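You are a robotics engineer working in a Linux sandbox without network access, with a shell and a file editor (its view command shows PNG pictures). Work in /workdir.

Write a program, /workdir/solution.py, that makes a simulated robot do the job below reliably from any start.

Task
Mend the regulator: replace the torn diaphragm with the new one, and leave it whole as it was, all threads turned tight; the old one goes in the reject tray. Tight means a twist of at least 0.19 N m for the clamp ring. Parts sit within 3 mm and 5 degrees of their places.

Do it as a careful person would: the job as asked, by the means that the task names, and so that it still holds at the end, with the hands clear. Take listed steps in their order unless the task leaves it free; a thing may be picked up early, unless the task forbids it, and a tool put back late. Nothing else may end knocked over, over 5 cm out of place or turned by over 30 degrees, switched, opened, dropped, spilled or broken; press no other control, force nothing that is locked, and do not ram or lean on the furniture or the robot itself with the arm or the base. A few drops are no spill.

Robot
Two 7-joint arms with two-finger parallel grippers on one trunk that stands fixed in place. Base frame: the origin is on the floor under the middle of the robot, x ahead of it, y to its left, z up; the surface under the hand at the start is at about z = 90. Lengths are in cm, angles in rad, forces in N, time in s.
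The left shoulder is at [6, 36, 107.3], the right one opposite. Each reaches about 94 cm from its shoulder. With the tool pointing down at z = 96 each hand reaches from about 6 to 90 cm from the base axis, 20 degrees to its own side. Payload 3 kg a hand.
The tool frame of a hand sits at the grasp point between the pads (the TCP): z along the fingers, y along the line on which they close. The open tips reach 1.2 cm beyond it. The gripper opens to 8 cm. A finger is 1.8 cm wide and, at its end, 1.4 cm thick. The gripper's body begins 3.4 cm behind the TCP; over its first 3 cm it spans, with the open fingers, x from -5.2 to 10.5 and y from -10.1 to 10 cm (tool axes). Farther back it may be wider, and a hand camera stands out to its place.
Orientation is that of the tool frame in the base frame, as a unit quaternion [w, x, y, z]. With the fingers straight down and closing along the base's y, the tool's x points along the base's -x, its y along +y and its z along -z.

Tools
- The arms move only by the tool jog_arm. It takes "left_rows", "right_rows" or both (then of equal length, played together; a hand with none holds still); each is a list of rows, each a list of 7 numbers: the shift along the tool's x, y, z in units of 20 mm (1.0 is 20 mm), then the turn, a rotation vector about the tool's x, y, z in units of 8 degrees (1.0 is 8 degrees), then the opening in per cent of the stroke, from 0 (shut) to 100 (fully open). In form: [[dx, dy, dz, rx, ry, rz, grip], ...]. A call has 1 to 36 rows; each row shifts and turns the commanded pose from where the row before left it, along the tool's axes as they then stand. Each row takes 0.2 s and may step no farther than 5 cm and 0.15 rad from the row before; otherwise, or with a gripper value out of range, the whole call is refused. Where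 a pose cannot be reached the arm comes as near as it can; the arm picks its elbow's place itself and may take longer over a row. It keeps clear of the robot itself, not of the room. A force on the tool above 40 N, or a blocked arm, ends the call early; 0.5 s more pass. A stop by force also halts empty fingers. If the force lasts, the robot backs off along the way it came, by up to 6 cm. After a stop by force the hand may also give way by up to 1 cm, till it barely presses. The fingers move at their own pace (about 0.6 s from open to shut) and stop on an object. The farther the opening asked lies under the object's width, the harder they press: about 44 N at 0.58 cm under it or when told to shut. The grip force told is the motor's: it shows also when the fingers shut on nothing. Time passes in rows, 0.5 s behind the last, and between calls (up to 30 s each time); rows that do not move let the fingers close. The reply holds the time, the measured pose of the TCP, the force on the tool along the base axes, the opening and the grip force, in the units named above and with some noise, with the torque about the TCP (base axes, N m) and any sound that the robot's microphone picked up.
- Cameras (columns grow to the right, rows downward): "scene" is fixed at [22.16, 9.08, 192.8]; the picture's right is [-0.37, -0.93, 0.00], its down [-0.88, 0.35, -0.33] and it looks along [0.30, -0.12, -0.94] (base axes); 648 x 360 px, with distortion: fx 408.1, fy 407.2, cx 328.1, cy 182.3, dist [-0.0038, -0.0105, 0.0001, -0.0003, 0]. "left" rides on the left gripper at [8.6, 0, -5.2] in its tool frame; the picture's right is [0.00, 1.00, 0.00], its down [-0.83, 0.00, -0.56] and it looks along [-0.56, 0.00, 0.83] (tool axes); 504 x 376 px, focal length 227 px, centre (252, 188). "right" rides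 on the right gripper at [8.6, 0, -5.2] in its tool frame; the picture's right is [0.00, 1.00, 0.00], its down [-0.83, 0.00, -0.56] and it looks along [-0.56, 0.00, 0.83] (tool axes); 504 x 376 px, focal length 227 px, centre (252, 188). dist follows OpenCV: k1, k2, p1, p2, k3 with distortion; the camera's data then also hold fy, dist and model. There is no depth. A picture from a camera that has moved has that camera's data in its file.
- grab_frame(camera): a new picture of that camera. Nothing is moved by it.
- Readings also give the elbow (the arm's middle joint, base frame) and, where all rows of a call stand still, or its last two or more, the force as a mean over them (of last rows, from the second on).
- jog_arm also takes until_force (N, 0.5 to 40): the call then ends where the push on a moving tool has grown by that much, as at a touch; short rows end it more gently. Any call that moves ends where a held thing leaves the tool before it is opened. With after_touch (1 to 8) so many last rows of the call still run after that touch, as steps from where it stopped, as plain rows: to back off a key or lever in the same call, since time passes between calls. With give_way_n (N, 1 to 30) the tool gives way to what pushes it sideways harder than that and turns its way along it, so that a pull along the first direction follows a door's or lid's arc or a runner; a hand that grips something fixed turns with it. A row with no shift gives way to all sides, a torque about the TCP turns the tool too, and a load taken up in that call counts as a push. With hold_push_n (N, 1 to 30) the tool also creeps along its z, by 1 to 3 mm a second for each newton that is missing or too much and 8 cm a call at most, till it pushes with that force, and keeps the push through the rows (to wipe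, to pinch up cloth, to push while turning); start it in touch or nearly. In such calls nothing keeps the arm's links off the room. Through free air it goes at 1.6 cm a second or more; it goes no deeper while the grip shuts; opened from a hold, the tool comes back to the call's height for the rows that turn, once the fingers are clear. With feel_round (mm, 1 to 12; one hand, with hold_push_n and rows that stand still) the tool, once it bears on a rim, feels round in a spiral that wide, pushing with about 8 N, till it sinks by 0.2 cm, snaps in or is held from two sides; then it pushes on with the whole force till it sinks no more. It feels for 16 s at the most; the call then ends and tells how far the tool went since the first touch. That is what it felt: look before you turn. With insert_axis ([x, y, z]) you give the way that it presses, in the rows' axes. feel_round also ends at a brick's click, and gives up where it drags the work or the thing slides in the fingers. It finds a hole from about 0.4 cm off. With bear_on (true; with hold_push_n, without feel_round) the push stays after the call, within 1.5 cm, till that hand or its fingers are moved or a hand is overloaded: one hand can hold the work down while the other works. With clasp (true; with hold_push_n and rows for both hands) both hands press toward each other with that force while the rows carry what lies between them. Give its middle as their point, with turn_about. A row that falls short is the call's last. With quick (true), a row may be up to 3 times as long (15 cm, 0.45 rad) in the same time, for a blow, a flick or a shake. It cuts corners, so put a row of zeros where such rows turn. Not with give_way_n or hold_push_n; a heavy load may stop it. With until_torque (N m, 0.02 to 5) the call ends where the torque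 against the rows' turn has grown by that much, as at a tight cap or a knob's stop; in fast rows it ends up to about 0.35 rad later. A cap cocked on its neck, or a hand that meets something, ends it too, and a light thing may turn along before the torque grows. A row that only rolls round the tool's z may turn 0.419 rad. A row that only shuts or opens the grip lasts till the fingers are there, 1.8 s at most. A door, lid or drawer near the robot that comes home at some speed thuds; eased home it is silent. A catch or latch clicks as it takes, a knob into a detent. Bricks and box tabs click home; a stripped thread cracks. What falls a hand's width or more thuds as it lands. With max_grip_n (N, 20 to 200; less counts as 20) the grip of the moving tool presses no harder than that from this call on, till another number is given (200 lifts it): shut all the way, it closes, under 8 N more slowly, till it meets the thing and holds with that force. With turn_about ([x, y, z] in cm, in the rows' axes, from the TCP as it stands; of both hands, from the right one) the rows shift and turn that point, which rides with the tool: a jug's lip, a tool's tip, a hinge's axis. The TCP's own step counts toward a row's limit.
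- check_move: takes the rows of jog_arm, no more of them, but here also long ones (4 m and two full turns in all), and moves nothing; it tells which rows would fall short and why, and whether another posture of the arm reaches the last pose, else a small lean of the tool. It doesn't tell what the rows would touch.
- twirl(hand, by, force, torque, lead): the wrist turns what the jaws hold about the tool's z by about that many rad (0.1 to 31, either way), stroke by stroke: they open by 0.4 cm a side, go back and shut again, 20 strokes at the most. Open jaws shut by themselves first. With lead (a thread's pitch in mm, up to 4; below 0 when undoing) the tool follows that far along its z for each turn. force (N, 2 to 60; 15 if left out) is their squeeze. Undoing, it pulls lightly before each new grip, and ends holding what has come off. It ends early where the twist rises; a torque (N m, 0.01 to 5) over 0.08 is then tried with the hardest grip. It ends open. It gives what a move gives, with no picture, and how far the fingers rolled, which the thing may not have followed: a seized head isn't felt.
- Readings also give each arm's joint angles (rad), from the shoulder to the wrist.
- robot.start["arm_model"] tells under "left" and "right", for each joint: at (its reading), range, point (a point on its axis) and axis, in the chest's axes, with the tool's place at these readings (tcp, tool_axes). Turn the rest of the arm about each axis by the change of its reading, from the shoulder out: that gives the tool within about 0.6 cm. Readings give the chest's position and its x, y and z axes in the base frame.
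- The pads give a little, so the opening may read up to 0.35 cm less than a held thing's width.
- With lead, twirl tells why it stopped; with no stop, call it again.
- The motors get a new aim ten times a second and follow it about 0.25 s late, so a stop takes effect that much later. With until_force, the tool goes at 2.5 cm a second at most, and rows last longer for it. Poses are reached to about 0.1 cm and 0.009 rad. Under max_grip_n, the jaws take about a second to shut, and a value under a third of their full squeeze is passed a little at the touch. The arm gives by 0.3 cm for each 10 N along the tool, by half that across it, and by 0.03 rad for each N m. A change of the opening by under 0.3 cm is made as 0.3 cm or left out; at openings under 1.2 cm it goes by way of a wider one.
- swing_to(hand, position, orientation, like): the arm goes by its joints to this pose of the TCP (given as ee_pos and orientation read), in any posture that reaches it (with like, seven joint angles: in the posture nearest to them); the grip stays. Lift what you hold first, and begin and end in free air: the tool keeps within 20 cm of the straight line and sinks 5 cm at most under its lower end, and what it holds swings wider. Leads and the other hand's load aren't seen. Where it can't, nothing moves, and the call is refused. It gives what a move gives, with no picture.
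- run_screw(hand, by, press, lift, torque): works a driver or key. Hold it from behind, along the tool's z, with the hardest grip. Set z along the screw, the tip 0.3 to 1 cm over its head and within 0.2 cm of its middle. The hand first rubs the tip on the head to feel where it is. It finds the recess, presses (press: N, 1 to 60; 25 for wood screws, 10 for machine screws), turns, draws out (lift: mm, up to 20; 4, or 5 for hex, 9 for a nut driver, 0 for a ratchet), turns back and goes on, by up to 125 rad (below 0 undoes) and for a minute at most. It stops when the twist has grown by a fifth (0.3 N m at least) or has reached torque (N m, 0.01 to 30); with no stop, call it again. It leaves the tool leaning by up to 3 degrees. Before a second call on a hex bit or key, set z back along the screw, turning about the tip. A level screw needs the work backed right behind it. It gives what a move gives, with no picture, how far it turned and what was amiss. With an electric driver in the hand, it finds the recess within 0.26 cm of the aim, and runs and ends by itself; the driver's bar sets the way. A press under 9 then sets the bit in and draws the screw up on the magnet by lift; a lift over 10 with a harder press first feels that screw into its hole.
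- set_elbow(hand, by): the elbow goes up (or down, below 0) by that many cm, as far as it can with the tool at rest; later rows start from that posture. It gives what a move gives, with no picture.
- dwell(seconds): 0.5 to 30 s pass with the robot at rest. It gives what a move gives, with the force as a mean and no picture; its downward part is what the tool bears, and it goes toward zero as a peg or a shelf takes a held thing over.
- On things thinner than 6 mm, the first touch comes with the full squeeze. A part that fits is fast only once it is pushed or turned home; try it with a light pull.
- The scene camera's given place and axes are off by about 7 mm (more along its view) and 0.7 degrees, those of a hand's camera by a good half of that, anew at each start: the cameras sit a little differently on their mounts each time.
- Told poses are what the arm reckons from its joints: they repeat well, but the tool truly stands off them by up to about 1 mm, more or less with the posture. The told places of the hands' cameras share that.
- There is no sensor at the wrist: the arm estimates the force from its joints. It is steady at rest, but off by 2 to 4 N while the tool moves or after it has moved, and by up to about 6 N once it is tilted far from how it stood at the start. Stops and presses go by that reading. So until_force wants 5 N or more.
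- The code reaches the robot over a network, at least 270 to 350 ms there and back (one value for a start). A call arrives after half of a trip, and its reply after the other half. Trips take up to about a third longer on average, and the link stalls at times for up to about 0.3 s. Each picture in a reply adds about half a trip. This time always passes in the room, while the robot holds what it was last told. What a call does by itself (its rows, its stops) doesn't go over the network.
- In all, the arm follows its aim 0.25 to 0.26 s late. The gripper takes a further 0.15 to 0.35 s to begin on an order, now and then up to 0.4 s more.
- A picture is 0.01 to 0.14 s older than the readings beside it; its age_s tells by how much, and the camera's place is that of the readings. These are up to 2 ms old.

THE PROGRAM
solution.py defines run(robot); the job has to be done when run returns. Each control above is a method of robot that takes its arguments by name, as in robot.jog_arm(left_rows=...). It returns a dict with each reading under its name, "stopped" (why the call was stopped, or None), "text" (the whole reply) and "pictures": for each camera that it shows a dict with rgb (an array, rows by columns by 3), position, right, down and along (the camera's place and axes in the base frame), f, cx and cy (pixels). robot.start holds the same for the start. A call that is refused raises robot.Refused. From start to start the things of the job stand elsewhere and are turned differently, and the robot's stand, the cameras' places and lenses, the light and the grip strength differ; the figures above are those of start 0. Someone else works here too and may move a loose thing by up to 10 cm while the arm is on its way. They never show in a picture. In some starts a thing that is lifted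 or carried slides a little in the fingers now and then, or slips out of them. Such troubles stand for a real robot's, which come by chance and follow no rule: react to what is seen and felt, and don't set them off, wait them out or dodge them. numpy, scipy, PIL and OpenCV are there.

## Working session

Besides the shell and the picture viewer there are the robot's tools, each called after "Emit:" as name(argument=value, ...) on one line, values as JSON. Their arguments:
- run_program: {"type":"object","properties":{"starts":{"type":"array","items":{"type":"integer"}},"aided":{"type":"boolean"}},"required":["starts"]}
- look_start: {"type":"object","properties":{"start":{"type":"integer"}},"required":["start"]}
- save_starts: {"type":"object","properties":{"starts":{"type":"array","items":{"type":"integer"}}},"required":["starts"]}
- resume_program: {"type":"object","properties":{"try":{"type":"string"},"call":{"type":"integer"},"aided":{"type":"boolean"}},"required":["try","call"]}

Start 0 reads:
time: 0.0
left_ee_pos: [60.36, 26.55, 130.48]
left_orientation: [0.0, 0.0, 1.0, 0.0]
left_force: [-0.1, -0.1, 0.0]
left_ft_torque: [0.02, -0.01, 0.0]
left_gripper_width: 7.99
left_grip_force: 0.1
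left_joint angles: [0.124, 0.028, 0.049, 1.431, -0.002, 1.682, 0.173]
left_elbow: [15.0, 34.49, 138.7]
right_ee_pos: [58.13, -31.91, 131.46]
right_orientation: [0.0, 0.0, 1.0, 0.0]
right_force: [0.0, 0.1, 0.2]
right_ft_torque: [-0.01, 0.0, -0.01]
right_gripper_width: 7.99
right_grip_force: 0.1
right_joint angles: [0.073, -0.059, 0.005, 1.508, 0.0, 1.691, 0.079]
right_elbow: [12.42, -35.49, 139.3]
chest position: [-0.01, -0.0, 107.31]
chest axes: [[1.0, -0.0002, 0.0], [0.0002, 1.0, 0.0], [0.0, 0.0, 1.0]]
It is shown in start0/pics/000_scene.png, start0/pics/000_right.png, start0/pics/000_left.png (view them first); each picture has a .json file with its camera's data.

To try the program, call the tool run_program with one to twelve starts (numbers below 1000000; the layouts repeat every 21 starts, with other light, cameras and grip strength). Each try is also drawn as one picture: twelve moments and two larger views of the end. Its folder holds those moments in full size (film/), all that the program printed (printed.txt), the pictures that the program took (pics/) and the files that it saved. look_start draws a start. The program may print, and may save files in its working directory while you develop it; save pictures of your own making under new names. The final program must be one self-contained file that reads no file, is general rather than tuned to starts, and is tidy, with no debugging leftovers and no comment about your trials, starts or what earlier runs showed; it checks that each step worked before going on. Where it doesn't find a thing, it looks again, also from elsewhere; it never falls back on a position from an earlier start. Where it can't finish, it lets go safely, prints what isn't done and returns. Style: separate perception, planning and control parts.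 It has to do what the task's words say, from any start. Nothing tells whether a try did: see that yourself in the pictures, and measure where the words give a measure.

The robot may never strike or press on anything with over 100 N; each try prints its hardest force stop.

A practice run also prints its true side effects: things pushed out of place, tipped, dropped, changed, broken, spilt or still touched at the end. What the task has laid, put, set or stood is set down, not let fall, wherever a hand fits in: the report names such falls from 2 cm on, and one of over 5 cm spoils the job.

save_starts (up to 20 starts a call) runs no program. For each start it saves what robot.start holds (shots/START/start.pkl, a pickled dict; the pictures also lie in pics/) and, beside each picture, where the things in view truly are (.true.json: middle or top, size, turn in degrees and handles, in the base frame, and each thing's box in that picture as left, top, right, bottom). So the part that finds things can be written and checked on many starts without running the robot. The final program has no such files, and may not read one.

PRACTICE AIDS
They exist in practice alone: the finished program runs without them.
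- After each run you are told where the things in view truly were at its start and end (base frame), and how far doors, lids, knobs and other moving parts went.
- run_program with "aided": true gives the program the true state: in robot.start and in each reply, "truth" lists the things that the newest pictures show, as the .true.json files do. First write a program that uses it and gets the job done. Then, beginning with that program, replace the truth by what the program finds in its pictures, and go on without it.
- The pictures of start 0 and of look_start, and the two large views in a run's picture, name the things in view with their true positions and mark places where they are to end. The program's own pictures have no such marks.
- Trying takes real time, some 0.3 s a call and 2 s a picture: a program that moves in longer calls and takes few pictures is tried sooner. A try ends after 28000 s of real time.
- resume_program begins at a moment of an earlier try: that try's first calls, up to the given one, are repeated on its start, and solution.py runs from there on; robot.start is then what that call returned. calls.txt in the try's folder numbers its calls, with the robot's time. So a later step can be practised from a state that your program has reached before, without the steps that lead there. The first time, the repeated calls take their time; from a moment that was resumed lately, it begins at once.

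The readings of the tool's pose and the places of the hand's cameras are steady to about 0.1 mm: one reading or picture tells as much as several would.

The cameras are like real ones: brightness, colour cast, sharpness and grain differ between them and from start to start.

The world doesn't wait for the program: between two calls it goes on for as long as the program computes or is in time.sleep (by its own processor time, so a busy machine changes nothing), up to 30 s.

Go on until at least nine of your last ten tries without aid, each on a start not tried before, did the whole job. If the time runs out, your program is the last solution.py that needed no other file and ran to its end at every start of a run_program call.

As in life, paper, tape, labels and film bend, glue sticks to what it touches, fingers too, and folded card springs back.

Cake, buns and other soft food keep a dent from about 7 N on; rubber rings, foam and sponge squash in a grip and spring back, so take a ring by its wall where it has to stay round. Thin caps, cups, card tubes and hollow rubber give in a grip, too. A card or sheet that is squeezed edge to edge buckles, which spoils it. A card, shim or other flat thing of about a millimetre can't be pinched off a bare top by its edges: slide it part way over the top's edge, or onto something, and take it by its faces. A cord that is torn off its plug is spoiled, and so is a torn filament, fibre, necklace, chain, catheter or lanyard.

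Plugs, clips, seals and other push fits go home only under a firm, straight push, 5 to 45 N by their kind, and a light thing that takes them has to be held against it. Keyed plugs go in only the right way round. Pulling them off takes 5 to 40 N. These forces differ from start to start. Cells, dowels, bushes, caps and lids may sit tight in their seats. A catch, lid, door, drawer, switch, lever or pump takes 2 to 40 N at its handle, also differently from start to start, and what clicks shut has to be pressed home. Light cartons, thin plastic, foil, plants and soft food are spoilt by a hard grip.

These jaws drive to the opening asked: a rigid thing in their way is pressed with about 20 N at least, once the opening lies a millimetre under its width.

```bash
cd /workdir; ls -laR . | head -50; cat start0/pics/*.json; nproc; python3 -c "import cv2, scipy, numpy; print(cv2.__version__, scipy.__version__, numpy.__version__)"
```

```text
.:
total 16
drwxr-xr-x  4 agent agent 4096 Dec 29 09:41 .
drwxr-xr-x 22 root  root  4096 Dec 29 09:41 ..
drwxr-xr-x  2 agent agent 4096 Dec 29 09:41 pics
drwxr-xr-x  3 agent agent 4096 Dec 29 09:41 start0

./pics:
total 8
drwxr-xr-x 2 agent agent 4096 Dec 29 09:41 .
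drwxr-xr-x 4 agent agent 4096 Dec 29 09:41 ..

./start0:
total 12
drwxr-xr-x 3 agent agent 4096 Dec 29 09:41 .
drwxr-xr-x 4 agent agent 4096 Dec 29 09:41 ..
drwxr-xr-x 2 agent agent 4096 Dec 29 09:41 pics

./start0/pics:
total 916
drwxr-xr-x 2 agent agent   4096 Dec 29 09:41 .
drwxr-xr-x 3 agent agent   4096 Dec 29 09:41 ..
-rw-r--r-- 1 agent agent    192 Jan  1  1970 000_left.json
-rw-r--r-- 1 agent agent 294394 Jan  1  1970 000_left.png
-rw-r--r-- 1 agent agent    193 Jan  1  1970 000_right.json
-rw-r--r-- 1 agent agent 253248 Jan  1  1970 000_right.png
-rw-r--r-- 1 agent agent    275 Jan  1  1970 000_scene.json
-rw-r--r-- 1 agent agent 367750 Jan  1  1970 000_scene.png
{"position": [51.71, 26.55, 135.67], "right": [-0.0024, 1.0, 0.001], "down": [0.8263, 0.0015, 0.5632], "along": [0.5632, 0.0022, -0.8263], "f": 227.1, "cx": 252.0, "cy": 188.0, "age_s": 0.112}{"position": [49.44, -31.9, 136.66], "right": [-0.0022, 1.0, 0.0003], "down": [0.8264, 0.0016, 0.5629], "along": [0.5629, 0.0015, -0.8265], "f": 227.1, "cx": 252.0, "cy": 188.0, "age_s": 0.127}{"position": [22.16, 9.08, 192.8], "right": [-0.3659, -0.9306, 0.0], "down": [-0.8794, 0.3458, -0.3274], "along": [0.3047, -0.1198, -0.9449], "f": 408.1, "cx": 328.1, "cy": 182.3, "fy": 407.2, "dist": [-0.0038, -0.0105, 0.0001, -0.0003, 0], "model": "radial", "age_s": 0.117}2
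4.12.0 1.16.1 2.3.5
```

View /workdir/start0/pics/000_scene.png

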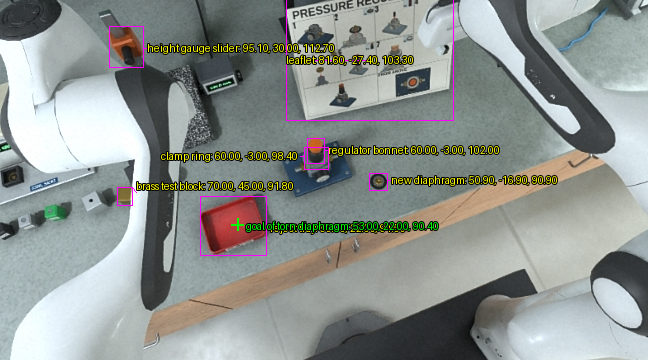

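View /workdir/start0/pics/000_right.png

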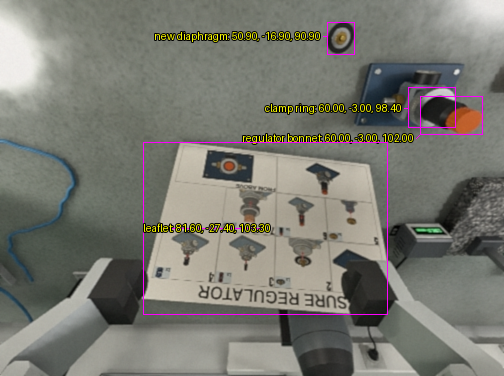

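View /workdir/start0/pics/000_left.png

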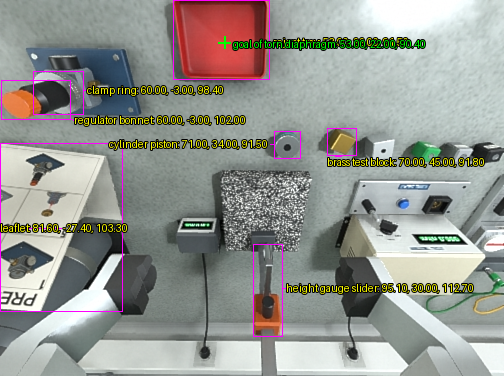

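Emit:
save_starts(starts=[0,1,2,3,4,5,6,7,8,9,10,11,12,13,14,15,16,17,18,19])

```text
shots/0: start.pkl, pics/000_scene.true.json, pics/000_right.true.json, pics/000_left.true.json
shots/1: start.pkl, pics/000_scene.true.json, pics/000_right.true.json, pics/000_left.true.json
shots/2: start.pkl, pics/000_scene.true.json, pics/000_right.true.json, pics/000_left.true.json
shots/3: start.pkl, pics/000_scene.true.json, pics/000_right.true.json, pics/000_left.true.json
shots/4: start.pkl, pics/000_scene.true.json, pics/000_right.true.json, pics/000_left.true.json
shots/5: start.pkl, pics/000_scene.true.json, pics/000_right.true.json, pics/000_left.true.json
shots/6: start.pkl, pics/000_scene.true.json, pics/000_right.true.json, pics/000_left.true.json
shots/7: start.pkl, pics/000_scene.true.json, pics/000_right.true.json, pics/000_left.true.json
shots/8: start.pkl, pics/000_scene.true.json, pics/000_right.true.json, pics/000_left.true.json
shots/9: start.pkl, pics/000_scene.true.json, pics/000_right.true.json, pics/000_left.true.json
shots/10: start.pkl, pics/000_scene.true.json, pics/000_right.true.json, pics/000_left.true.json
shots/11: start.pkl, pics/000_scene.true.json, pics/000_right.true.json, pics/000_left.true.json
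shots/12: start.pkl, pics/000_scene.true.json, pics/000_right.true.json, pics/000_left.true.json
shots/13: start.pkl, pics/000_scene.true.json, pics/000_right.true.json, pics/000_left.true.json
shots/14: start.pkl, pics/000_scene.true.json, pics/000_right.true.json, pics/000_left.true.json
shots/15: start.pkl, pics/000_scene.true.json, pics/000_right.true.json, pics/000_left.true.json
shots/16: start.pkl, pics/000_scene.true.json, pics/000_right.true.json, pics/000_left.true.json
shots/17: start.pkl, pics/000_scene.true.json, pics/000_right.true.json, pics/000_left.true.json
shots/18: start.pkl, pics/000_scene.true.json, pics/000_right.true.json, pics/000_left.true.json
shots/19: start.pkl, pics/000_scene.true.json, pics/000_right.true.json, pics/000_left.true.json
```

Emit:
save_starts(starts=[20])

```text
shots/20: start.pkl, pics/000_scene.true.json, pics/000_right.true.json, pics/000_left.true.json
```

```bash
cd /workdir; ls -R shots/0; cat shots/0/pics/*.true.json; python3 -c "
import pickle
s=pickle.load(open('shots/0/start.pkl','rb'))
for k,v in s.items():
    if k=='pictures':
        for c,p in v.items(): print(c,{a:(b if a!='rgb' else b.shape) for a,b in p.items()})
    else: print(k,v)
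"
```

```text
shots/0:
pics
start.pkl

shots/0/pics:
000_left.json
000_left.png
000_left.true.json
000_right.json
000_right.png
000_right.true.json
000_scene.json
000_scene.png
000_scene.true.json
{"time_s": 0.0, "things": [{"name": "new diaphragm", "centre": [50.9, -16.9, 90.9], "size": [4.4, 4.4, 1.9], "yaw": 58.0, "tilt": 0, "foot_top_z": [90.0, 91.9]}, {"name": "regulator bonnet", "centre": [60.0, -3.0, 102.0], "size": [4.5, 4.5, 8.3], "yaw": -90.0, "tilt": 0, "foot_top_z": [97.8, 106.1], "box": [1, 80, 70, 119]}, {"name": "clamp ring", "centre": [60.0, -3.0, 98.4], "size": [6.0, 6.0, 1.5], "yaw": -90.0, "tilt": 0, "foot_top_z": [97.7, 99.2], "box": [33, 71, 83, 114]}, {"name": "reject tray", "top": [53.0, 22.0, 90.4], "size": [13.4, 10.4], "yaw": -90.0}, {"name": "height gauge slider", "centre": [95.1, 30.0, 112.7], "handles": [[92.0, 30.0, 114.0]], "moves": "slides", "axis": [0.0, 0.0, -1.0], "now": 0.0, "shut_open": [0.0, 12.9], "box": [253, 244, 282, 336]}, {"name": "leaflet", "centre": [81.6, -27.4, 103.3], "size": [42.0, 19.3, 26.5], "yaw": -97.0, "tilt": 0, "foot_top_z": [90.0, 116.5], "box": [0, 143, 122, 311]}, {"name": "reject tray", "centre": [53.0, 22.0, 91.5], "size": [14.0, 11.0, 3.0], "yaw": -90.0, "tilt": 0, "foot_top_z": [90.0, 93.0], "box": [173, 0, 269, 79]}, {"name": "cylinder piston", "centre": [71.0, 34.0, 91.5], "size": [4.9, 4.9, 3.0], "yaw": -90.0, "tilt": 0, "foot_top_z": [90.0, 93.0], "box": [274, 131, 300, 158]}, {"name": "brass test block", "centre": [70.0, 45.0, 91.8], "size": [3.6, 3.6, 3.6], "yaw": -110.0, "tilt": 0, "foot_top_z": [90.0, 93.6], "box": [327, 128, 356, 155]}]}{"time_s": 0.0, "things": [{"name": "new diaphragm", "centre": [50.9, -16.9, 90.9], "size": [4.4, 4.4, 1.9], "yaw": 58.0, "tilt": 0, "foot_top_z": [90.0, 91.9], "box":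 [327, 22, 354, 54]}, {"name": "regulator bonnet", "centre": [60.0, -3.0, 102.0], "size": [4.5, 4.5, 8.3], "yaw": -90.0, "tilt": 0, "foot_top_z": [97.8, 106.1], "box": [420, 96, 482, 134]}, {"name": "clamp ring", "centre": [60.0, -3.0, 98.4], "size": [6.0, 6.0, 1.5], "yaw": -90.0, "tilt": 0, "foot_top_z": [97.7, 99.2], "box": [408, 87, 455, 127]}, {"name": "reject tray", "top": [53.0, 22.0, 90.4], "size": [13.4, 10.4], "yaw": -90.0}, {"name": "height gauge slider", "centre": [95.1, 30.0, 112.7], "handles": [[92.0, 30.0, 114.0]], "moves": "slides", "axis": [0.0, 0.0, -1.0], "now": 0.0, "shut_open": [0.0, 12.9]}, {"name": "leaflet", "centre": [81.6, -27.4, 103.3], "size": [42.0, 19.3, 26.5], "yaw": -97.0, "tilt": 0, "foot_top_z": [90.0, 116.5], "box": [143, 142, 387, 314]}, {"name": "reject tray", "centre": [53.0, 22.0, 91.5], "size": [14.0, 11.0, 3.0], "yaw": -90.0, "tilt": 0, "foot_top_z": [90.0, 93.0]}, {"name": "cylinder piston", "centre": [71.0, 34.0, 91.5], "size": [4.9, 4.9, 3.0], "yaw": -90.0, "tilt": 0, "foot_top_z": [90.0, 93.0]}, {"name": "brass test block", "centre": [70.0, 45.0, 91.8], "size": [3.6, 3.6, 3.6], "yaw": -110.0, "tilt": 0, "foot_top_z": [90.0, 93.6]}]}{"time_s": 0.0, "things": [{"name": "new diaphragm", "centre": [50.9, -16.9, 90.9], "size": [4.4, 4.4, 1.9], "yaw": 58.0, "tilt": 0, "foot_top_z": [90.0, 91.9], "box": [369, 173, 387, 190]}, {"name": "regulator bonnet", "centre": [60.0, -3.0, 102.0], "size": [4.5, 4.5, 8.3], "yaw": -90.0, "tilt": 0, "foot_top_z": [97.8, 106.1], "box": [307, 138, 324, 163]}, {"name": "clamp ring", "centre": [60.0, -3.0, 98.4], "size": [6.0, 6.0, 1.5], "yaw": -90.0, "tilt": 0, "foot_top_z": [97.7, 99.2], "box": [304, 147, 328, 169]}, {"name": "reject tray", "top": [53.0, 22.0, 90.4], "size": [13.4, 10.4], "yaw": -90.0},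 {"name": "height gauge slider", "centre": [95.1, 30.0, 112.7], "handles": [[92.0, 30.0, 114.0]], "moves": "slides", "axis": [0.0, 0.0, -1.0], "now": 0.0, "shut_open": [0.0, 12.9], "box": [109, 26, 143, 67]}, {"name": "leaflet", "centre": [81.6, -27.4, 103.3], "size": [42.0, 19.3, 26.5], "yaw": -97.0, "tilt": 0, "foot_top_z": [90.0, 116.5], "box": [286, -2, 453, 120]}, {"name": "reject tray", "centre": [53.0, 22.0, 91.5], "size": [14.0, 11.0, 3.0], "yaw": -90.0, "tilt": 0, "foot_top_z": [90.0, 93.0], "box": [200, 196, 266, 255]}, {"name": "cylinder piston", "centre": [71.0, 34.0, 91.5], "size": [4.9, 4.9, 3.0], "yaw": -90.0, "tilt": 0, "foot_top_z": [90.0, 93.0]}, {"name": "brass test block", "centre": [70.0, 45.0, 91.8], "size": [3.6, 3.6, 3.6], "yaw": -110.0, "tilt": 0, "foot_top_z": [90.0, 93.6], "box": [117, 187, 132, 205]}]}stopped None
text time: 0.0
left_ee_pos: [60.36, 26.55, 130.48]
left_orientation: [0.0, 0.0, 1.0, 0.0]
left_force: [-0.1, -0.1, 0.0]
left_ft_torque: [0.02, -0.01, 0.0]
left_gripper_width: 7.99
left_grip_force: 0.1
left_joint angles: [0.124, 0.028, 0.049, 1.431, -0.002, 1.682, 0.173]
left_elbow: [15.0, 34.49, 138.7]
right_ee_pos: [58.13, -31.91, 131.46]
right_orientation: [0.0, 0.0, 1.0, 0.0]
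right_force: [0.0, 0.1, 0.2]
right_ft_torque: [-0.01, 0.0, -0.01]
right_gripper_width: 7.99
right_grip_force: 0.1
right_joint angles: [0.073, -0.059, 0.005, 1.508, 0.0, 1.691, 0.079]
right_elbow: [12.42, -35.49, 139.3]
chest position: [-0.01, -0.0, 107.31]
chest axes: [[1.0, -0.0002, 0.0], [0.0002, 1.0, 0.0], [0.0, 0.0, 1.0]]
time 0.0
left_ee_pos [60.36, 26.55, 130.48]
left_orientation [0.0, 0.0, 1.0, 0.0]
left_force [-0.1, -0.1, 0.0]
left_ft_torque [0.02, -0.01, 0.0]
left_gripper_width 7.99
left_grip_force 0.1
left_joint angles [0.124, 0.028, 0.049, 1.431, -0.002, 1.682, 0.173]
left_elbow [15.0, 34.49, 138.7]
right_ee_pos [58.13, -31.91, 131.46]
right_orientation [0.0, 0.0, 1.0, 0.0]
right_force [0.0, 0.1, 0.2]
right_ft_torque [-0.01, 0.0, -0.01]
right_gripper_width 7.99
right_grip_force 0.1
right_joint angles [0.073, -0.059, 0.005, 1.508, 0.0, 1.691, 0.079]
right_elbow [12.42, -35.49, 139.3]
chest position [-0.01, -0.0, 107.31]
chest axes [[1.0, -0.0002, 0.0], [0.0002, 1.0, 0.0], [0.0, 0.0, 1.0]]
scene {'position': array([ 22.16,   9.08, 192.8 ]), 'right': array([-0.3659, -0.9306,  0.    ]), 'down': array([-0.8794,  0.3458, -0.3274]), 'along': array([ 0.3047, -0.1198, -0.9449]), 'f': 408.1, 'cx': 328.1, 'cy': 182.3, 'fy': 407.2, 'dist': array([-0.0038, -0.0105,  0.0001, -0.0003,  0.    ]), 'model': 'radial', 'age_s': 0.117, 'rgb': (360, 648, 3)}
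right {'position': array([ 49.44, -31.9 , 136.66]), 'right': array([-2.2e-03,  1.0e+00,  3.0e-04]), 'down': array([0.8264, 0.0016, 0.5629]), 'along': array([ 0.5629,  0.0015, -0.8265]), 'f': 227.1, 'cx': 252.0, 'cy': 188.0, 'age_s': 0.127, 'rgb': (376, 504, 3)}
left {'position': array([ 51.71,  26.55, 135.67]), 'right': array([-0.0024,  1.    ,  0.001 ]), 'down': array([0.8263, 0.0015, 0.5632]), 'along': array([ 0.5632,  0.0022, -0.8263]), 'f': 227.1, 'cx': 252.0, 'cy': 188.0, 'age_s': 0.112, 'rgb': (376, 504, 3)}
arm_model {'left': {'at': [0.12374, 0.02758, 0.04939, 1.43065, -0.00175, 1.68337, 0.17331], 'range': [[-2.86234, 2.86234], [-1.72788, 1.72788], [-2.86234, 2.86234], [0.10472, 3.03687], [-2.86234, 2.86234], [-0.57596, 3.12414], [-3.64774, 2.07694]], 'point': [[6.0, 36.0, 0.0], [6.0, 36.0, 0.0], [6.86, 35.89, 31.59], [14.99, 34.47, 31.36], [51.66, 28.07, 43.87], [51.66, 28.07, 43.87], [60.33, 26.56, 33.18]], 'axis': [[0.0, 0.0, -1.0], [0.1235, 0.9923, 0.0], [-0.0274, 0.0034, -0.9996], [0.1723, 0.985, -0.0014], [-0.9788, 0.1711, -0.1124], [0.1721, 0.9851, 0.0003], [-0.0002, -0.0003, 1.0]], 'slides': [False, False, False, False, False, False, False], 'tcp': [60.34, 26.56, 23.18], 'tool_axes': [[-1.0, -0.0003, -0.0002], [-0.0003, 1.0, 0.0003], [0.0002, 0.0003, -1.0]]}, 'right': {'at': [0.074, -0.05882, 0.00436, 1.50831, 0.0, 1.69192, 0.07854], 'range': [[-2.86234, 2.86234], [-1.72788, 1.72788], [-2.86234, 2.86234], [0.10472, 3.03687], [-2.86234, 2.86234], [-0.57596, 3.12414], [-3.64774, 2.07694]], 'point': [[6.0, -36.0, 0.0], [6.0, -36.0, 0.0], [4.15, -36.14, 31.55], [12.36, -35.49, 32.03], [49.36, -32.58, 44.87], [49.36, -32.58, 44.87], [58.14, -31.89, 34.17]], 'axis': [[0.0, 0.0, 1.0], [-0.0739, 0.9973, 0.0], [-0.0586, -0.0043, 0.9983], [-0.0783, 0.9969, -0.0003],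 [0.9896, 0.0778, 0.121], [-0.0783, 0.9969, -0.0003], [0.0001, -0.0003, -1.0]], 'slides': [False, False, False, False, False, False, False], 'tcp': [58.14, -31.9, 24.17], 'tool_axes': [[-1.0, 0.0001, -0.0001], [0.0001, 1.0, -0.0003], [0.0001, -0.0003, -1.0]]}}
```

```bash
cd /workdir; python3 -c "
import json,pickle
from PIL import Image
for i in range(21):
    t=json.load(open(f'shots/{i}/pics/000_scene.true.json'))['things']
    s=pickle.load(open(f'shots/{i}/start.pkl','rb'))
    print(i,s['left_ee_pos'],s['right_ee_pos'],s['chest position'], s['pictures']['scene']['position'])
    for x in t:
        if 'centre' in x: print('    ',x['name'],x['centre'],x.get('size'),x.get('yaw'))
W=Image.new('RGB',(648*3,360*4))
for k in range(2):
  for i in range(12):
    if k*12+i<21: W.paste(Image.fromarray(pickle.load(open(f'shots/{k*12+i}/start.pkl','rb'))['pictures']['scene']['rgb']),((i%3)*648,(i//3)*360))
  W.save(f'/tmp/scene{k}.png')
"
```

```text
0 [60.36, 26.55, 130.48] [58.13, -31.91, 131.46] [-0.01, -0.0, 107.31] [ 22.16   9.08 192.8 ]
     new diaphragm [50.9, -16.9, 90.9] [4.4, 4.4, 1.9] 58.0
     regulator bonnet [60.0, -3.0, 102.0] [4.5, 4.5, 8.3] -90.0
     clamp ring [60.0, -3.0, 98.4] [6.0, 6.0, 1.5] -90.0
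     height gauge slider [95.1, 30.0, 112.7] None None
     leaflet [81.6, -27.4, 103.3] [42.0, 19.3, 26.5] -97.0
     reject tray [53.0, 22.0, 91.5] [14.0, 11.0, 3.0] -90.0
     cylinder piston [71.0, 34.0, 91.5] [4.9, 4.9, 3.0] -90.0
     brass test block [70.0, 45.0, 91.8] [3.6, 3.6, 3.6] -110.0
1 [45.92, 15.75, 130.63] [48.83, -26.41, 126.57] [-0.01, 0.0, 107.3] [ 18.02  -5.44 184.5 ]
     new diaphragm [50.6, -19.1, 90.9] [4.4, 4.4, 1.9] -43.0
     regulator bonnet [60.0, -3.0, 102.0] [4.5, 4.5, 8.3] -90.0
     clamp ring [60.0, -3.0, 98.4] [6.0, 6.0, 1.5] -90.0
     reject tray [53.0, 22.0, 91.5] [14.0, 11.0, 3.0] -90.0
     leaflet [78.6, -14.7, 103.3] [42.0, 19.3, 26.5] -103.0
2 [54.05, 21.48, 126.46] [55.92, -23.88, 127.46] [-0.01, -0.01, 107.31] [ 20.47  10.28 193.6 ]
     new diaphragm [64.4, -12.2, 90.9] [4.4, 4.4, 1.9] 167.0
     regulator bonnet [60.0, 2.0, 102.0] [4.5, 4.5, 8.3] -90.0
     clamp ring [60.0, 2.0, 98.4] [6.0, 6.0, 1.5] -90.0
     reject tray [53.0, 27.0, 91.5] [14.0, 11.0, 3.0] -90.0
     leaflet [80.7, -23.3, 103.3] [42.0, 19.3, 26.5] -91.0
     cylinder piston [71.0, 39.0, 91.5] [4.9, 4.9, 3.0] -90.0
3 [57.13, 28.78, 124.69] [62.92, -26.44, 126.0] [-0.01, 0.01, 107.3] [ 35.63 -65.   165.92]
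     new diaphragm [67.2, -16.5, 90.9] [4.4, 4.4, 1.9] -177.0
     regulator bonnet [70.0, -3.0, 102.0] [4.5, 4.5, 8.3] -90.0
     clamp ring [70.0, -3.0, 98.4] [6.0, 6.0, 1.5] -90.0
     reject tray [63.0, 22.0, 91.5] [14.0, 11.0, 3.0] -90.0
     leaflet [87.5, -21.1, 103.3] [42.0, 19.3, 26.5] -89.0
     cylinder piston [81.0, 34.0, 91.5] [4.9, 4.9, 3.0] -90.0
     brass test block [80.0, 45.0, 91.8] [3.6, 3.6, 3.6] -110.0
4 [49.64, 14.86, 126.27] [58.87, -22.0, 127.38] [-0.01, -0.01, 107.31] [ 31.28 -70.23 168.64]
     new diaphragm [55.7, -22.3, 90.9] [4.4, 4.4, 1.9] -110.0
     regulator bonnet [70.0, -3.0, 102.0] [4.5, 4.5, 8.3] -90.0
     clamp ring [70.0, -3.0, 98.4] [6.0, 6.0, 1.5] -90.0
     reject tray [63.0, 22.0, 91.5] [14.0, 11.0, 3.0] -90.0
     leaflet [87.1, -27.9, 103.3] [42.0, 19.3, 26.5] -92.0
5 [48.22, 19.53, 126.96] [49.57, -24.82, 127.23] [-0.01, 0.01, 107.3] [ 38.05 -15.26 196.37]
     new diaphragm [66.0, -26.4, 90.9] [4.4, 4.4, 1.9] -61.0
     regulator bonnet [70.0, -8.0, 102.0] [4.5, 4.5, 8.3] -90.0
     clamp ring [70.0, -8.0, 98.4] [6.0, 6.0, 1.5] -90.0
     reject tray [63.0, 17.0, 91.5] [14.0, 11.0, 3.0] -90.0
6 [48.7, 22.51, 132.57] [52.18, -24.77, 129.97] [0.01, -0.01, 107.3] [ 16.56   2.41 190.15]
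     new diaphragm [52.5, -30.9, 90.9] [4.4, 4.4, 1.9] 93.0
     regulator bonnet [60.0, -3.0, 102.0] [4.5, 4.5, 8.3] -90.0
     clamp ring [60.0, -3.0, 98.4] [6.0, 6.0, 1.5] -90.0
     reject tray [53.0, 22.0, 91.5] [14.0, 11.0, 3.0] -90.0
     leaflet [80.8, -20.6, 103.3] [42.0, 19.3, 26.5] -94.0
7 [50.49, 28.57, 124.82] [44.73, -18.85, 134.44] [0.01, 0.0, 107.3] [ 14.64  30.55 187.15]
     new diaphragm [61.7, -10.0, 90.9] [4.4, 4.4, 1.9] 24.0
     regulator bonnet [65.0, 2.0, 102.0] [4.5, 4.5, 8.3] -90.0
     clamp ring [65.0, 2.0, 98.4] [6.0, 6.0, 1.5] -90.0
     reject tray [58.0, 27.0, 91.5] [14.0, 11.0, 3.0] -90.0
     cylinder piston [76.0, 39.0, 91.5] [4.9, 4.9, 3.0] -90.0
8 [49.61, 13.98, 128.14] [55.41, -20.08, 125.18] [0.01, -0.0, 107.3] [ 37.6   -9.87 193.96]
     new diaphragm [64.7, -21.0, 90.9] [4.4, 4.4, 1.9] 91.0
     regulator bonnet [70.0, -3.0, 102.0] [4.5, 4.5, 8.3] -90.0
     clamp ring [70.0, -3.0, 98.4] [6.0, 6.0, 1.5] -90.0
     reject tray [63.0, 22.0, 91.5] [14.0, 11.0, 3.0] -90.0
     leaflet [87.5, -31.3, 103.3] [42.0, 19.3, 26.5] -103.0
9 [44.68, 18.91, 133.64] [57.92, -28.87, 126.65] [-0.01, 0.01, 107.3] [ 39.98  -6.31 196.04]
     new diaphragm [74.9, -19.1, 90.9] [4.4, 4.4, 1.9] 42.0
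     regulator bonnet [70.0, -3.0, 102.0] [4.5, 4.5, 8.3] -90.0
     clamp ring [70.0, -3.0, 98.4] [6.0, 6.0, 1.5] -90.0
     leaflet [91.4, -20.5, 103.3] [42.0, 19.3, 26.5] -90.0
10 [54.81, 18.88, 126.9] [44.86, -18.4, 129.9] [0.01, 0.02, 107.29] [ 25.27   6.55 192.88]
     new diaphragm [56.9, -18.8, 90.9] [4.4, 4.4, 1.9] -120.0
     regulator bonnet [60.0, -3.0, 102.0] [4.5, 4.5, 8.3] -90.0
     clamp ring [60.0, -3.0, 98.4] [6.0, 6.0, 1.5] -90.0
     reject tray [53.0, 22.0, 91.5] [14.0, 11.0, 3.0] -90.0
     cylinder piston [71.0, 34.0, 91.5] [4.9, 4.9, 3.0] -90.0
     height gauge slider [95.1, 30.0, 112.7] None None
11 [58.19, 6.15, 125.85] [52.27, -30.63, 124.06] [-0.0, -0.0, 107.3] [ 27.36  -7.71 187.55]
     new diaphragm [49.4, -30.9, 90.9] [4.4, 4.4, 1.9] -24.0
     regulator bonnet [60.0, -13.0, 102.0] [4.5, 4.5, 8.3] -90.0
     clamp ring [60.0, -13.0, 98.4] [6.0, 6.0, 1.5] -90.0
     reject tray [53.0, 12.0, 91.5] [14.0, 11.0, 3.0] -90.0
     leaflet [82.5, -24.1, 103.3] [42.0, 19.3, 26.5] -106.0
     cylinder piston [71.0, 24.0, 91.5] [4.9, 4.9, 3.0] -90.0
     height gauge slider [95.1, 20.0, 112.7] None None
12 [48.08, 23.82, 132.89] [54.12, -27.6, 131.15] [0.02, 0.0, 107.28] [ 25.83   1.53 188.78]
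     new diaphragm [59.1, -19.9, 90.9] [4.4, 4.4, 1.9] 86.0
     regulator bonnet [60.0, -3.0, 102.0] [4.5, 4.5, 8.3] -90.0
     clamp ring [60.0, -3.0, 98.4] [6.0, 6.0, 1.5] -90.0
     reject tray [53.0, 22.0, 91.5] [14.0, 11.0, 3.0] -90.0
     leaflet [79.1, -10.5, 103.3] [42.0, 19.3, 26.5] -93.0
13 [50.1, 20.2, 125.51] [49.95, -25.17, 131.76] [0.0, -0.01, 107.3] [ 38.05  -8.83 196.02]
     new diaphragm [59.0, -17.6, 90.9] [4.4, 4.4, 1.9] -38.0
     regulator bonnet [70.0, -3.0, 102.0] [4.5, 4.5, 8.3] -90.0
     clamp ring [70.0, -3.0, 98.4] [6.0, 6.0, 1.5] -90.0
     reject tray [63.0, 22.0, 91.5] [14.0, 11.0, 3.0] -90.0
14 [44.17, 20.07, 131.92] [57.48, -26.85, 132.8] [-0.0, -0.01, 107.3] [ 19.3   -2.47 190.12]
     new diaphragm [56.4, -23.2, 90.9] [4.4, 4.4, 1.9] -58.0
     regulator bonnet [60.0, -3.0, 102.0] [4.5, 4.5, 8.3] -90.0
     clamp ring [60.0, -3.0, 98.4] [6.0, 6.0, 1.5] -90.0
     reject tray [53.0, 22.0, 91.5] [14.0, 11.0, 3.0] -90.0
     leaflet [78.5, -13.6, 103.3] [42.0, 19.3, 26.5] -84.0
15 [53.24, 25.43, 130.3] [49.1, -26.54, 133.75] [0.02, 0.02, 107.3] [ 21.31  -1.94 191.33]
     new diaphragm [59.4, -17.4, 90.9] [4.4, 4.4, 1.9] 19.0
     regulator bonnet [65.0, -3.0, 102.0] [4.5, 4.5, 8.3] -90.0
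     clamp ring [65.0, -3.0, 98.4] [6.0, 6.0, 1.5] -90.0
     reject tray [58.0, 22.0, 91.5] [14.0, 11.0, 3.0] -90.0
16 [56.21, 31.16, 125.94] [46.06, -15.33, 131.98] [0.02, 0.01, 107.29] [ 34.17   1.12 195.46]
     new diaphragm [66.4, -20.6, 90.9] [4.4, 4.4, 1.9] -110.0
     regulator bonnet [70.0, 7.0, 102.0] [4.5, 4.5, 8.3] -90.0
     clamp ring [70.0, 7.0, 98.4] [6.0, 6.0, 1.5] -90.0
     reject tray [63.0, 32.0, 91.5] [14.0, 11.0, 3.0] -90.0
     cylinder piston [81.0, 44.0, 91.5] [4.9, 4.9, 3.0] -90.0
17 [45.34, 17.43, 129.28] [48.88, -23.09, 125.59] [-0.0, -0.01, 107.31] [ 41.69 -31.36 192.04]
     new diaphragm [66.8, -21.3, 90.9] [4.4, 4.4, 1.9] 13.0
     regulator bonnet [75.0, -8.0, 102.0] [4.5, 4.5, 8.3] -90.0
     clamp ring [75.0, -8.0, 98.4] [6.0, 6.0, 1.5] -90.0
     reject tray [68.0, 17.0, 91.5] [14.0, 11.0, 3.0] -90.0
18 [60.04, 29.19, 130.35] [61.29, -32.46, 124.6] [0.01, -0.01, 107.3] [ 30.74  15.37 189.28]
     new diaphragm [65.9, -18.2, 90.9] [4.4, 4.4, 1.9] -108.0
     regulator bonnet [70.0, -3.0, 102.0] [4.5, 4.5, 8.3] -90.0
     clamp ring [70.0, -3.0, 98.4] [6.0, 6.0, 1.5] -90.0
     reject tray [63.0, 22.0, 91.5] [14.0, 11.0, 3.0] -90.0
     leaflet [90.8, -17.4, 103.3] [42.0, 19.3, 26.5] -80.0
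     cylinder piston [81.0, 34.0, 91.5] [4.9, 4.9, 3.0] -90.0
19 [53.92, 21.63, 132.58] [52.24, -18.14, 130.12] [0.01, 0.01, 107.31] [ 34.13  14.12 189.59]
     new diaphragm [70.5, -23.5, 90.9] [4.4, 4.4, 1.9] -97.0
     regulator bonnet [70.0, -3.0, 102.0] [4.5, 4.5, 8.3] -90.0
     clamp ring [70.0, -3.0, 98.4] [6.0, 6.0, 1.5] -90.0
     reject tray [63.0, 22.0, 91.5] [14.0, 11.0, 3.0] -90.0
20 [55.3, 25.79, 132.61] [60.77, -27.85, 128.87] [-0.0, 0.01, 107.31] [ 31.89   3.92 189.67]
     new diaphragm [62.5, -24.7, 90.9] [4.4, 4.4, 1.9] 150.0
     regulator bonnet [70.0, -3.0, 102.0] [4.5, 4.5, 8.3] -90.0
     clamp ring [70.0, -3.0, 98.4] [6.0, 6.0, 1.5] -90.0
     reject tray [63.0, 22.0, 91.5] [14.0, 11.0, 3.0] -90.0
```

View /tmp/scene0.png

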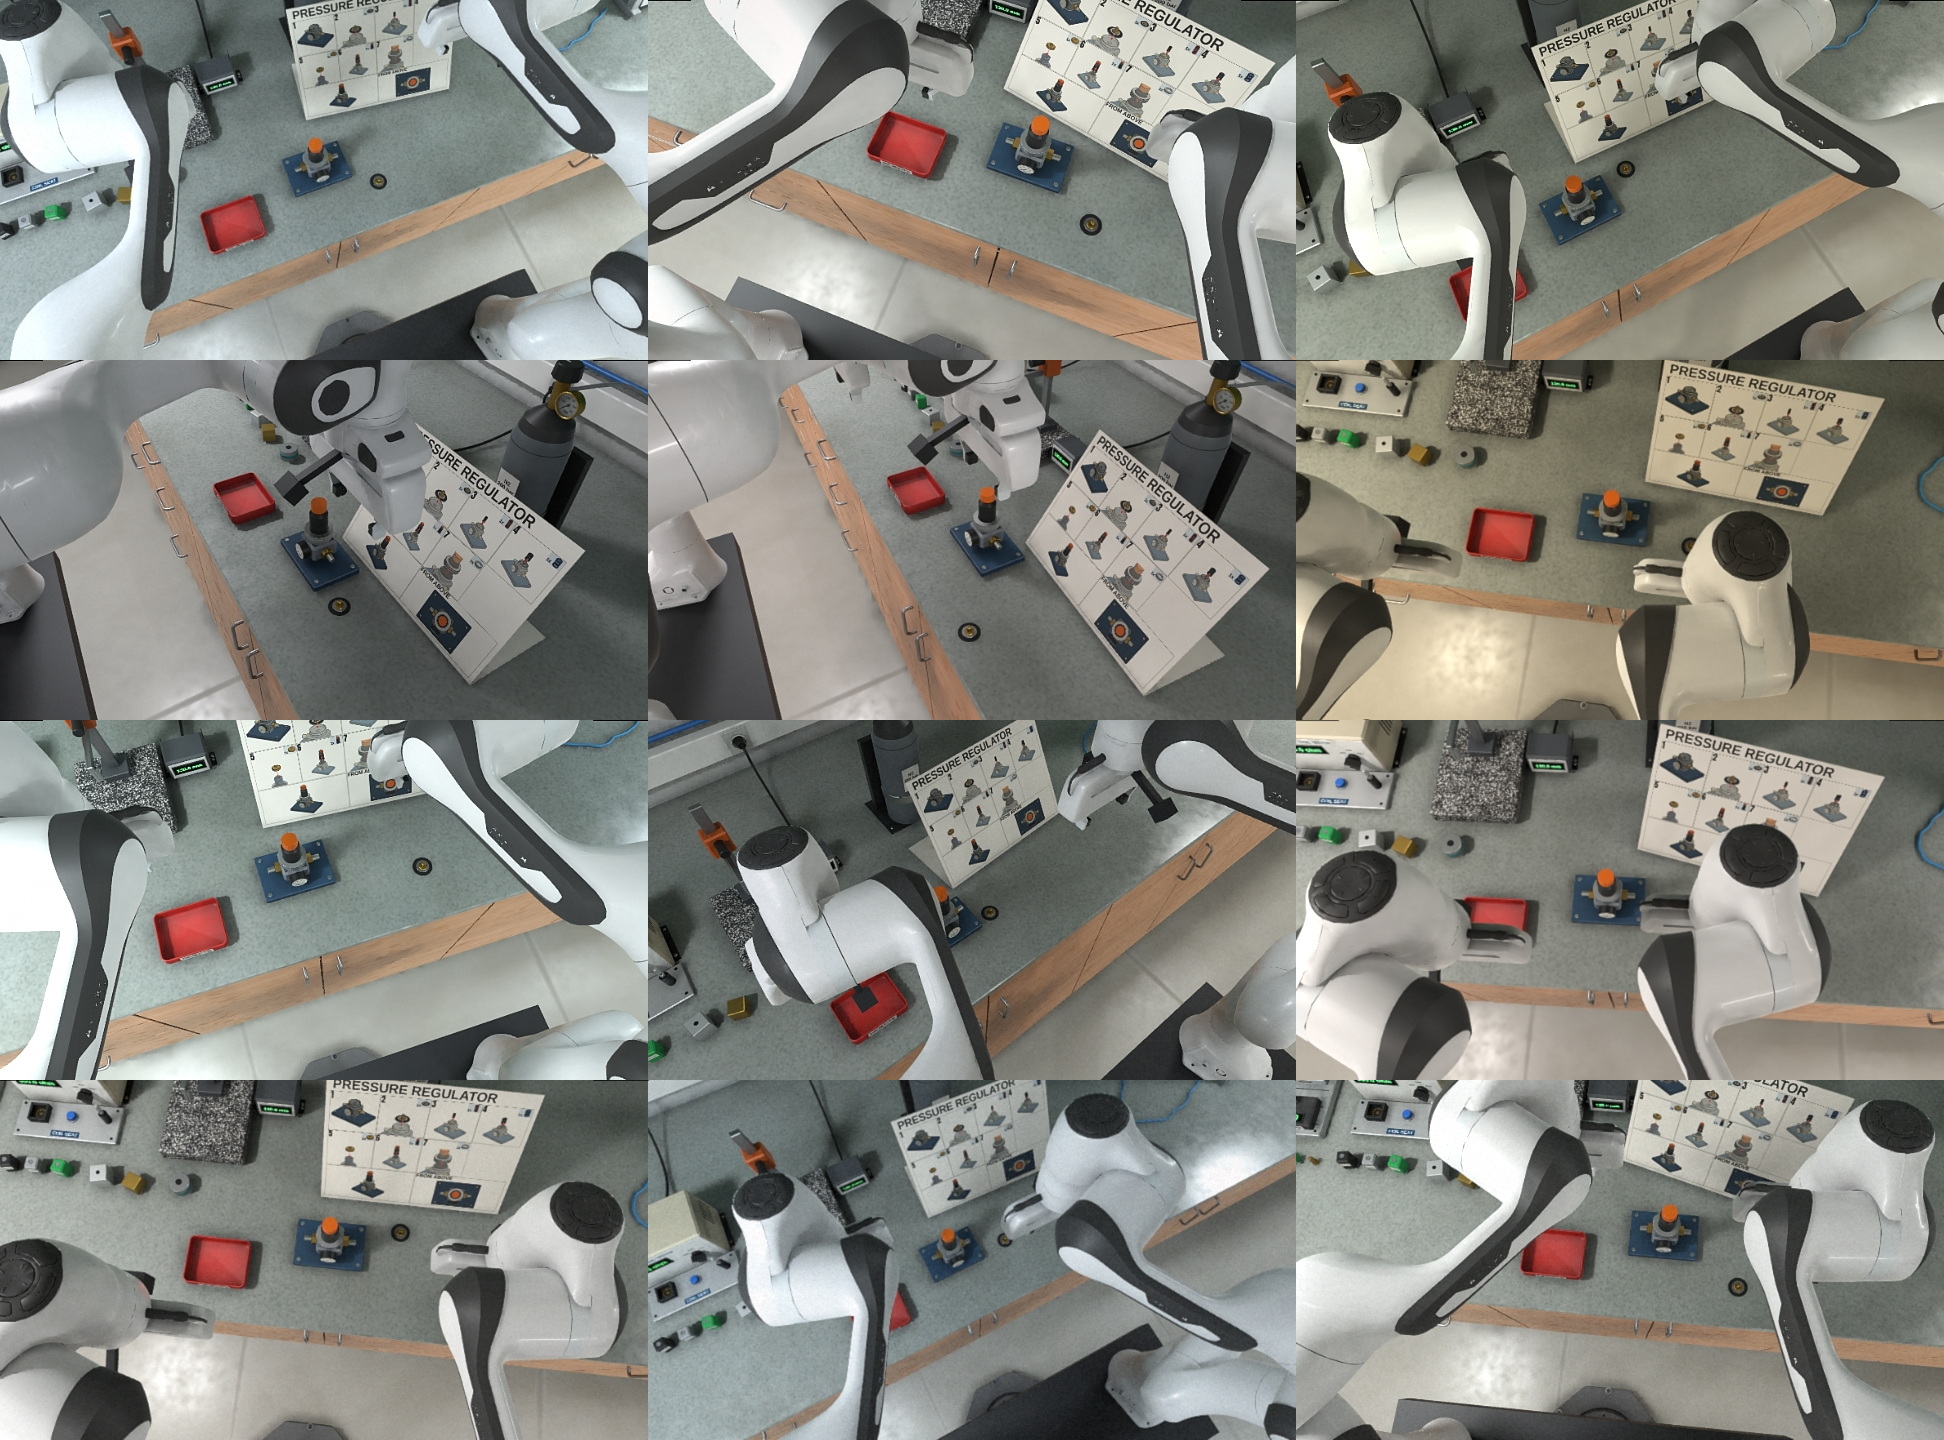

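```bash
mkdir -p /workdir/dev; cd /workdir; cat > dev/lib0.py <<'EOF'
import numpy as np, cv2, pickle
from scipy.spatial.transform import Rotation as Rot
from PIL import Image

DOWN = np.diag([-1.0, 1.0, -1.0])
def rz(a): return Rot.from_euler('z', a).as_matrix()
def ry(a): return Rot.from_euler('y', a).as_matrix()
def rx(a): return Rot.from_euler('x', a).as_matrix()
def qmat(q): return Rot.from_quat([q[1], q[2], q[3], q[0]]).as_matrix()
CAM_P = np.array([8.6, 0, -5.2])
CAM_A = np.array([-0.563, 0, 0.8264])

class Arm:
    def __init__(s, robot, side):
        s.r, s.side = robot, side
        s.last = robot.start
        s.grip = 100.0
    @property
    def p(s): return np.array(s.last[s.side + '_ee_pos'], float)
    @property
    def R(s): return qmat(s.last[s.side + '_orientation'])
    @property
    def F(s): return np.array(s.last[s.side + '_force'], float)
    @property
    def w(s): return s.last[s.side + '_gripper_width']
    def rows(s, p, R, step=3.0, turn=0.13, p0=None, R0=None):
        p0 = s.p if p0 is None else p0
        R0 = s.R if R0 is None else R0
        rv = Rot.from_matrix(R0.T @ R).as_rotvec()
        n = max(1, int(np.ceil(np.linalg.norm(p - p0) / step)), int(np.ceil(np.linalg.norm(rv) / turn)))
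        out = []
        for i in range(n):
            Ri = R0 @ Rot.from_rotvec(rv * i / n).as_matrix()
            out.append([*(Ri.T @ (p - p0) / n / 2.0), *(np.degrees(rv / n) / 8.0), s.grip])
        return [[float(v) for v in r] for r in out]
    def jog(s, rows, **kw):
        for i in range(0, len(rows), 36):
            s.last = s.r.jog_arm(**{s.side + '_rows': rows[i:i + 36]}, **kw)
            if s.last['stopped']: break
        return s.last
    def go(s, p, R=None, step=3.0, turn=0.13, **kw):
        R = s.R if R is None else R
        p = np.array(p, float)
        s.jog(s.rows(p, R, step, turn), **kw)
        s.say('go %s' % np.round(p, 2))
        return s.last
    def say(s, t=''):
        l = s.last
        print(t, s.side, 't', l['time'], 'p', l[s.side + '_ee_pos'], 'q', l[s.side + '_orientation'], 'F', l[s.side + '_force'], 'T', l[s.side + '_ft_torque'], 'w', s.w, 'gf', l[s.side + '_grip_force'], 'j7', l[s.side + '_joint angles'][6], 'stop', l['stopped'], 'pics', list(l.get('pictures', {})))
    def setgrip(s, g, **kw):
        s.grip = float(g)
        s.jog([[0, 0, 0, 0, 0, 0, s.grip]], **kw)
        s.say('grip %s' % g)
    def look_at(s, target, dist, R):
        cam = np.array(target, float) - R @ CAM_A * dist
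        return s.go(cam - R @ CAM_P, R)
    def snap(s, name):
        rep = s.r.grab_frame(camera=s.side)
        pic = rep['pictures'][s.side]
        Image.fromarray(pic['rgb']).save(name + '.png')
        pickle.dump(dict(pic=pic, p=s.p, R=s.R, w=s.w, truth=rep.get('truth')), open(name + '.pkl', 'wb'))
        return pic
EOF
cat > dev/e1.py <<'EOF'
def run(robot):
    a = Arm(robot, 'right')
    T = {t['name']: t for t in robot.start['truth']} if isinstance(robot.start['truth'], list) else robot.start['truth']
    print(T)
    R = ry(-0.45) @ DOWN
    a.go([52, -25, 125], R)
    print(a.last['text']); print(a.last.keys())
    i = 0
    for (x, z) in ((79, 110), (74, 99)):
        for y in (-23, -10.5, 2):
            if z < 100 and y > -15: continue
            a.look_at([x, y, z], 19, R)
            a.snap('leaf%d' % i); i += 1
    a.go([55, -20, 122], R)
    a.look_at([75, -10.5, 103], 30, R)
    a.snap('leaf%d' % i)
    a.go([58, -18, 115], DOWN)
    a.look_at([59.1, -19.9, 91], 17, DOWN)
    a.snap('dia0')
    a.go([58, -18, 115], DOWN)
    R = rz(1.2) @ DOWN
    a.go([58, -15, 115], R)
    a.look_at([60, -3, 99], 22, R)
    a.snap('reg0')
    R = rz(1.57) @ ry(-0.6) @ DOWN
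    a.look_at([60, -3, 99], 18, R)
    a.snap('reg1')
    a.go([55, -18, 118], DOWN)
    R = ry(-0.5) @ DOWN
    a.go([50, -3, 115], R)
    a.look_at([60, -3, 99], 18, R)
    a.snap('reg2')
EOF
cat dev/lib0.py dev/e1.py > solution.py
```

```text
(no output)
```

Emit:
run_program(starts=[12], aided=true)

```text
start 12: the program ran to its end; ended at 40 s after 25 calls; force stops 0; side effects: none; picture: runs/003_start12/film.png
truly, at the start (base frame, cm): new diaphragm middle [59.1, -19.9, 90.9], turned 86.0 degrees; regulator bonnet middle [60.0, -3.0, 102.0], turned -90.0 degrees; clamp ring middle [60.0, -3.0, 98.4], turned -90.0 degrees; reject tray top [53.0, 22.0, 90.4], turned -90.0 degrees; reject tray middle [53.0, 22.0, 91.5], turned -90.0 degrees; leaflet middle [79.1, -10.5, 103.3], turned -93.0 degrees
truly, at the end (base frame, cm): new diaphragm middle [59.1, -19.9, 90.9], turned 86.0 degrees; regulator bonnet middle [60.0, -3.0, 102.0], turned -90.0 degrees; clamp ring middle [60.0, -3.0, 98.4], turned -90.0 degrees; reject tray top [53.0, 22.0, 90.4], turned -90.0 degrees; leaflet middle [79.1, -10.5, 103.3], turned -93.0 degrees; reject tray middle [53.0, 22.0, 91.5], turned -90.0 degrees; cylinder piston middle [71.0, 34.0, 91.5], turned -90.0 degrees
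truly, parts that move: height gauge slider slides from 0 (shut) to 129 (open) mm: 0 at the start, 0 to 0 on the way, 0 at the end
12, -0.01, 0.09] w 8.01 gf 0.1 j7 0.284 stop None pics []
go [ 72.54 -10.5  118.54] right t 6.2 p [72.59, -10.55, 118.47] q [0.223, 0.002, 0.975, -0.001] F [1.0, 0.1, -1.2] T [0.13, -0.04, 0.06] w 8.01 gf 0.0 j7 0.546 stop None pics []
go [ 72.54   2.   118.54] right t 8.5 p [72.54, 1.96, 118.53] q [0.223, 0.002, 0.975, -0.002] F [0.0, 0.2, 0.1] T [-0.08, 0.02, 0.16] w 8.01 gf 0.1 j7 0.723 stop None pics []
go [ 67.54 -23.   107.54] right t 11.8 p [67.69, -22.87, 107.43] q [0.225, 0.001, 0.974, 0.005] F [0.7, 0.6, -0.6] T [0.01, 0.21, 0.23] w 8.01 gf 0.1 j7 0.365 stop None pics []
go [ 55. -20. 122.] right t 14.8 p [54.97, -20.01, 122.01] q [0.223, -0.002, 0.975, -0.002] F [0.0, 1.3, -0.1] T [-0.11, 0.11, -0.01] w 8.01 gf 0.0 j7 0.372 stop None pics []
go [ 59.01 -10.5  117.04] right t 16.5 p [59.08, -10.4, 117.01] q [0.222, -0.001, 0.975, 0.0] F [1.4, 1.5, -0.3] T [-0.19, 0.05, 0.07] w 8.01 gf 0.0 j7 0.609 stop None pics []
go [ 58. -18. 115.] right t 18.8 p [57.94, -18.12, 115.01] q [0.003, -0.001, 1.0, 0.0] F [-0.1, 0.1, 0.8] T [-0.02, 0.03, 0.06] w 8.01 gf 0.0 j7 0.325 stop None pics []
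go [ 58.13 -19.9   99.85] right t 20.8 p [58.05, -19.86, 99.86] q [-0.001, -0.001, 1.0, 0.0] F [0.9, -0.5, -0.4] T [-0.12, 0.07, 0.09] w 8.01 gf 0.0 j7 0.314 stop None pics []
go [ 58. -18. 115.] right t 23.4 p [58.07, -18.0, 114.91] q [0.0, 0.003, 1.0, 0.0] F [0.1, 0.2, 0.5] T [-0.08, -0.1, 0.08] w 8.01 gf 0.0 j7 0.332 stop None pics []
go [ 58. -15. 115.] right t 26.2 p [58.05, -15.04, 115.01] q [-0.001, -0.566, 0.825, -0.001] F [1.4, -0.4, -0.3] T [0.01, 0.06, 0.06] w 8.01 gf 0.0 j7 -0.819 stop None pics []
go [ 58.63  -6.53 111.98] right t 28.6 p [58.59, -6.63, 112.08] q [0.001, -0.564, 0.826, 0.003] F [0.2, -1.2, -0.7] T [0.13, 0.04, 0.2] w 8.01 gf 0.1 j7 -0.663 stop None pics []
go [ 59.99  -9.73 106.12] right t 31.9 p [59.97, -9.58, 106.09] q [0.209, -0.675, 0.677, 0.207] F [-1.2, 0.8, -0.8] T [-0.06, -0.16, 0.21] w 8.01 gf 0.0 j7 -1.658 stop None pics []
go [ 55. -18. 118.] right t 35.9 p [55.07, -18.01, 117.97] q [-0.002, -0.001, 1.0, 0.001] F [0.7, 0.0, -0.5] T [-0.06, 0.1, 0.06] w 8.01 gf 0.0 j7 0.312 stop None pics []
go [ 50.  -3. 115.] right t 37.9 p [50.02, -3.07, 115.03] q [0.249, -0.002, 0.969, 0.001] F [0.5, 0.2, -0.4] T [-0.05, 0.09, 0.05] w 8.01 gf 0.1 j7 0.794 stop None pics []
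go [ 54.02  -3.   106.76] right t 39.6 p [53.97, -2.99, 106.72] q [0.248, 0.001, 0.969, 0.0] F [0.8, 1.1, -0.1] T [-0.11, 0.19, 0.1] w 8.01 gf 0.1 j7 1.011 stop None pics []
```

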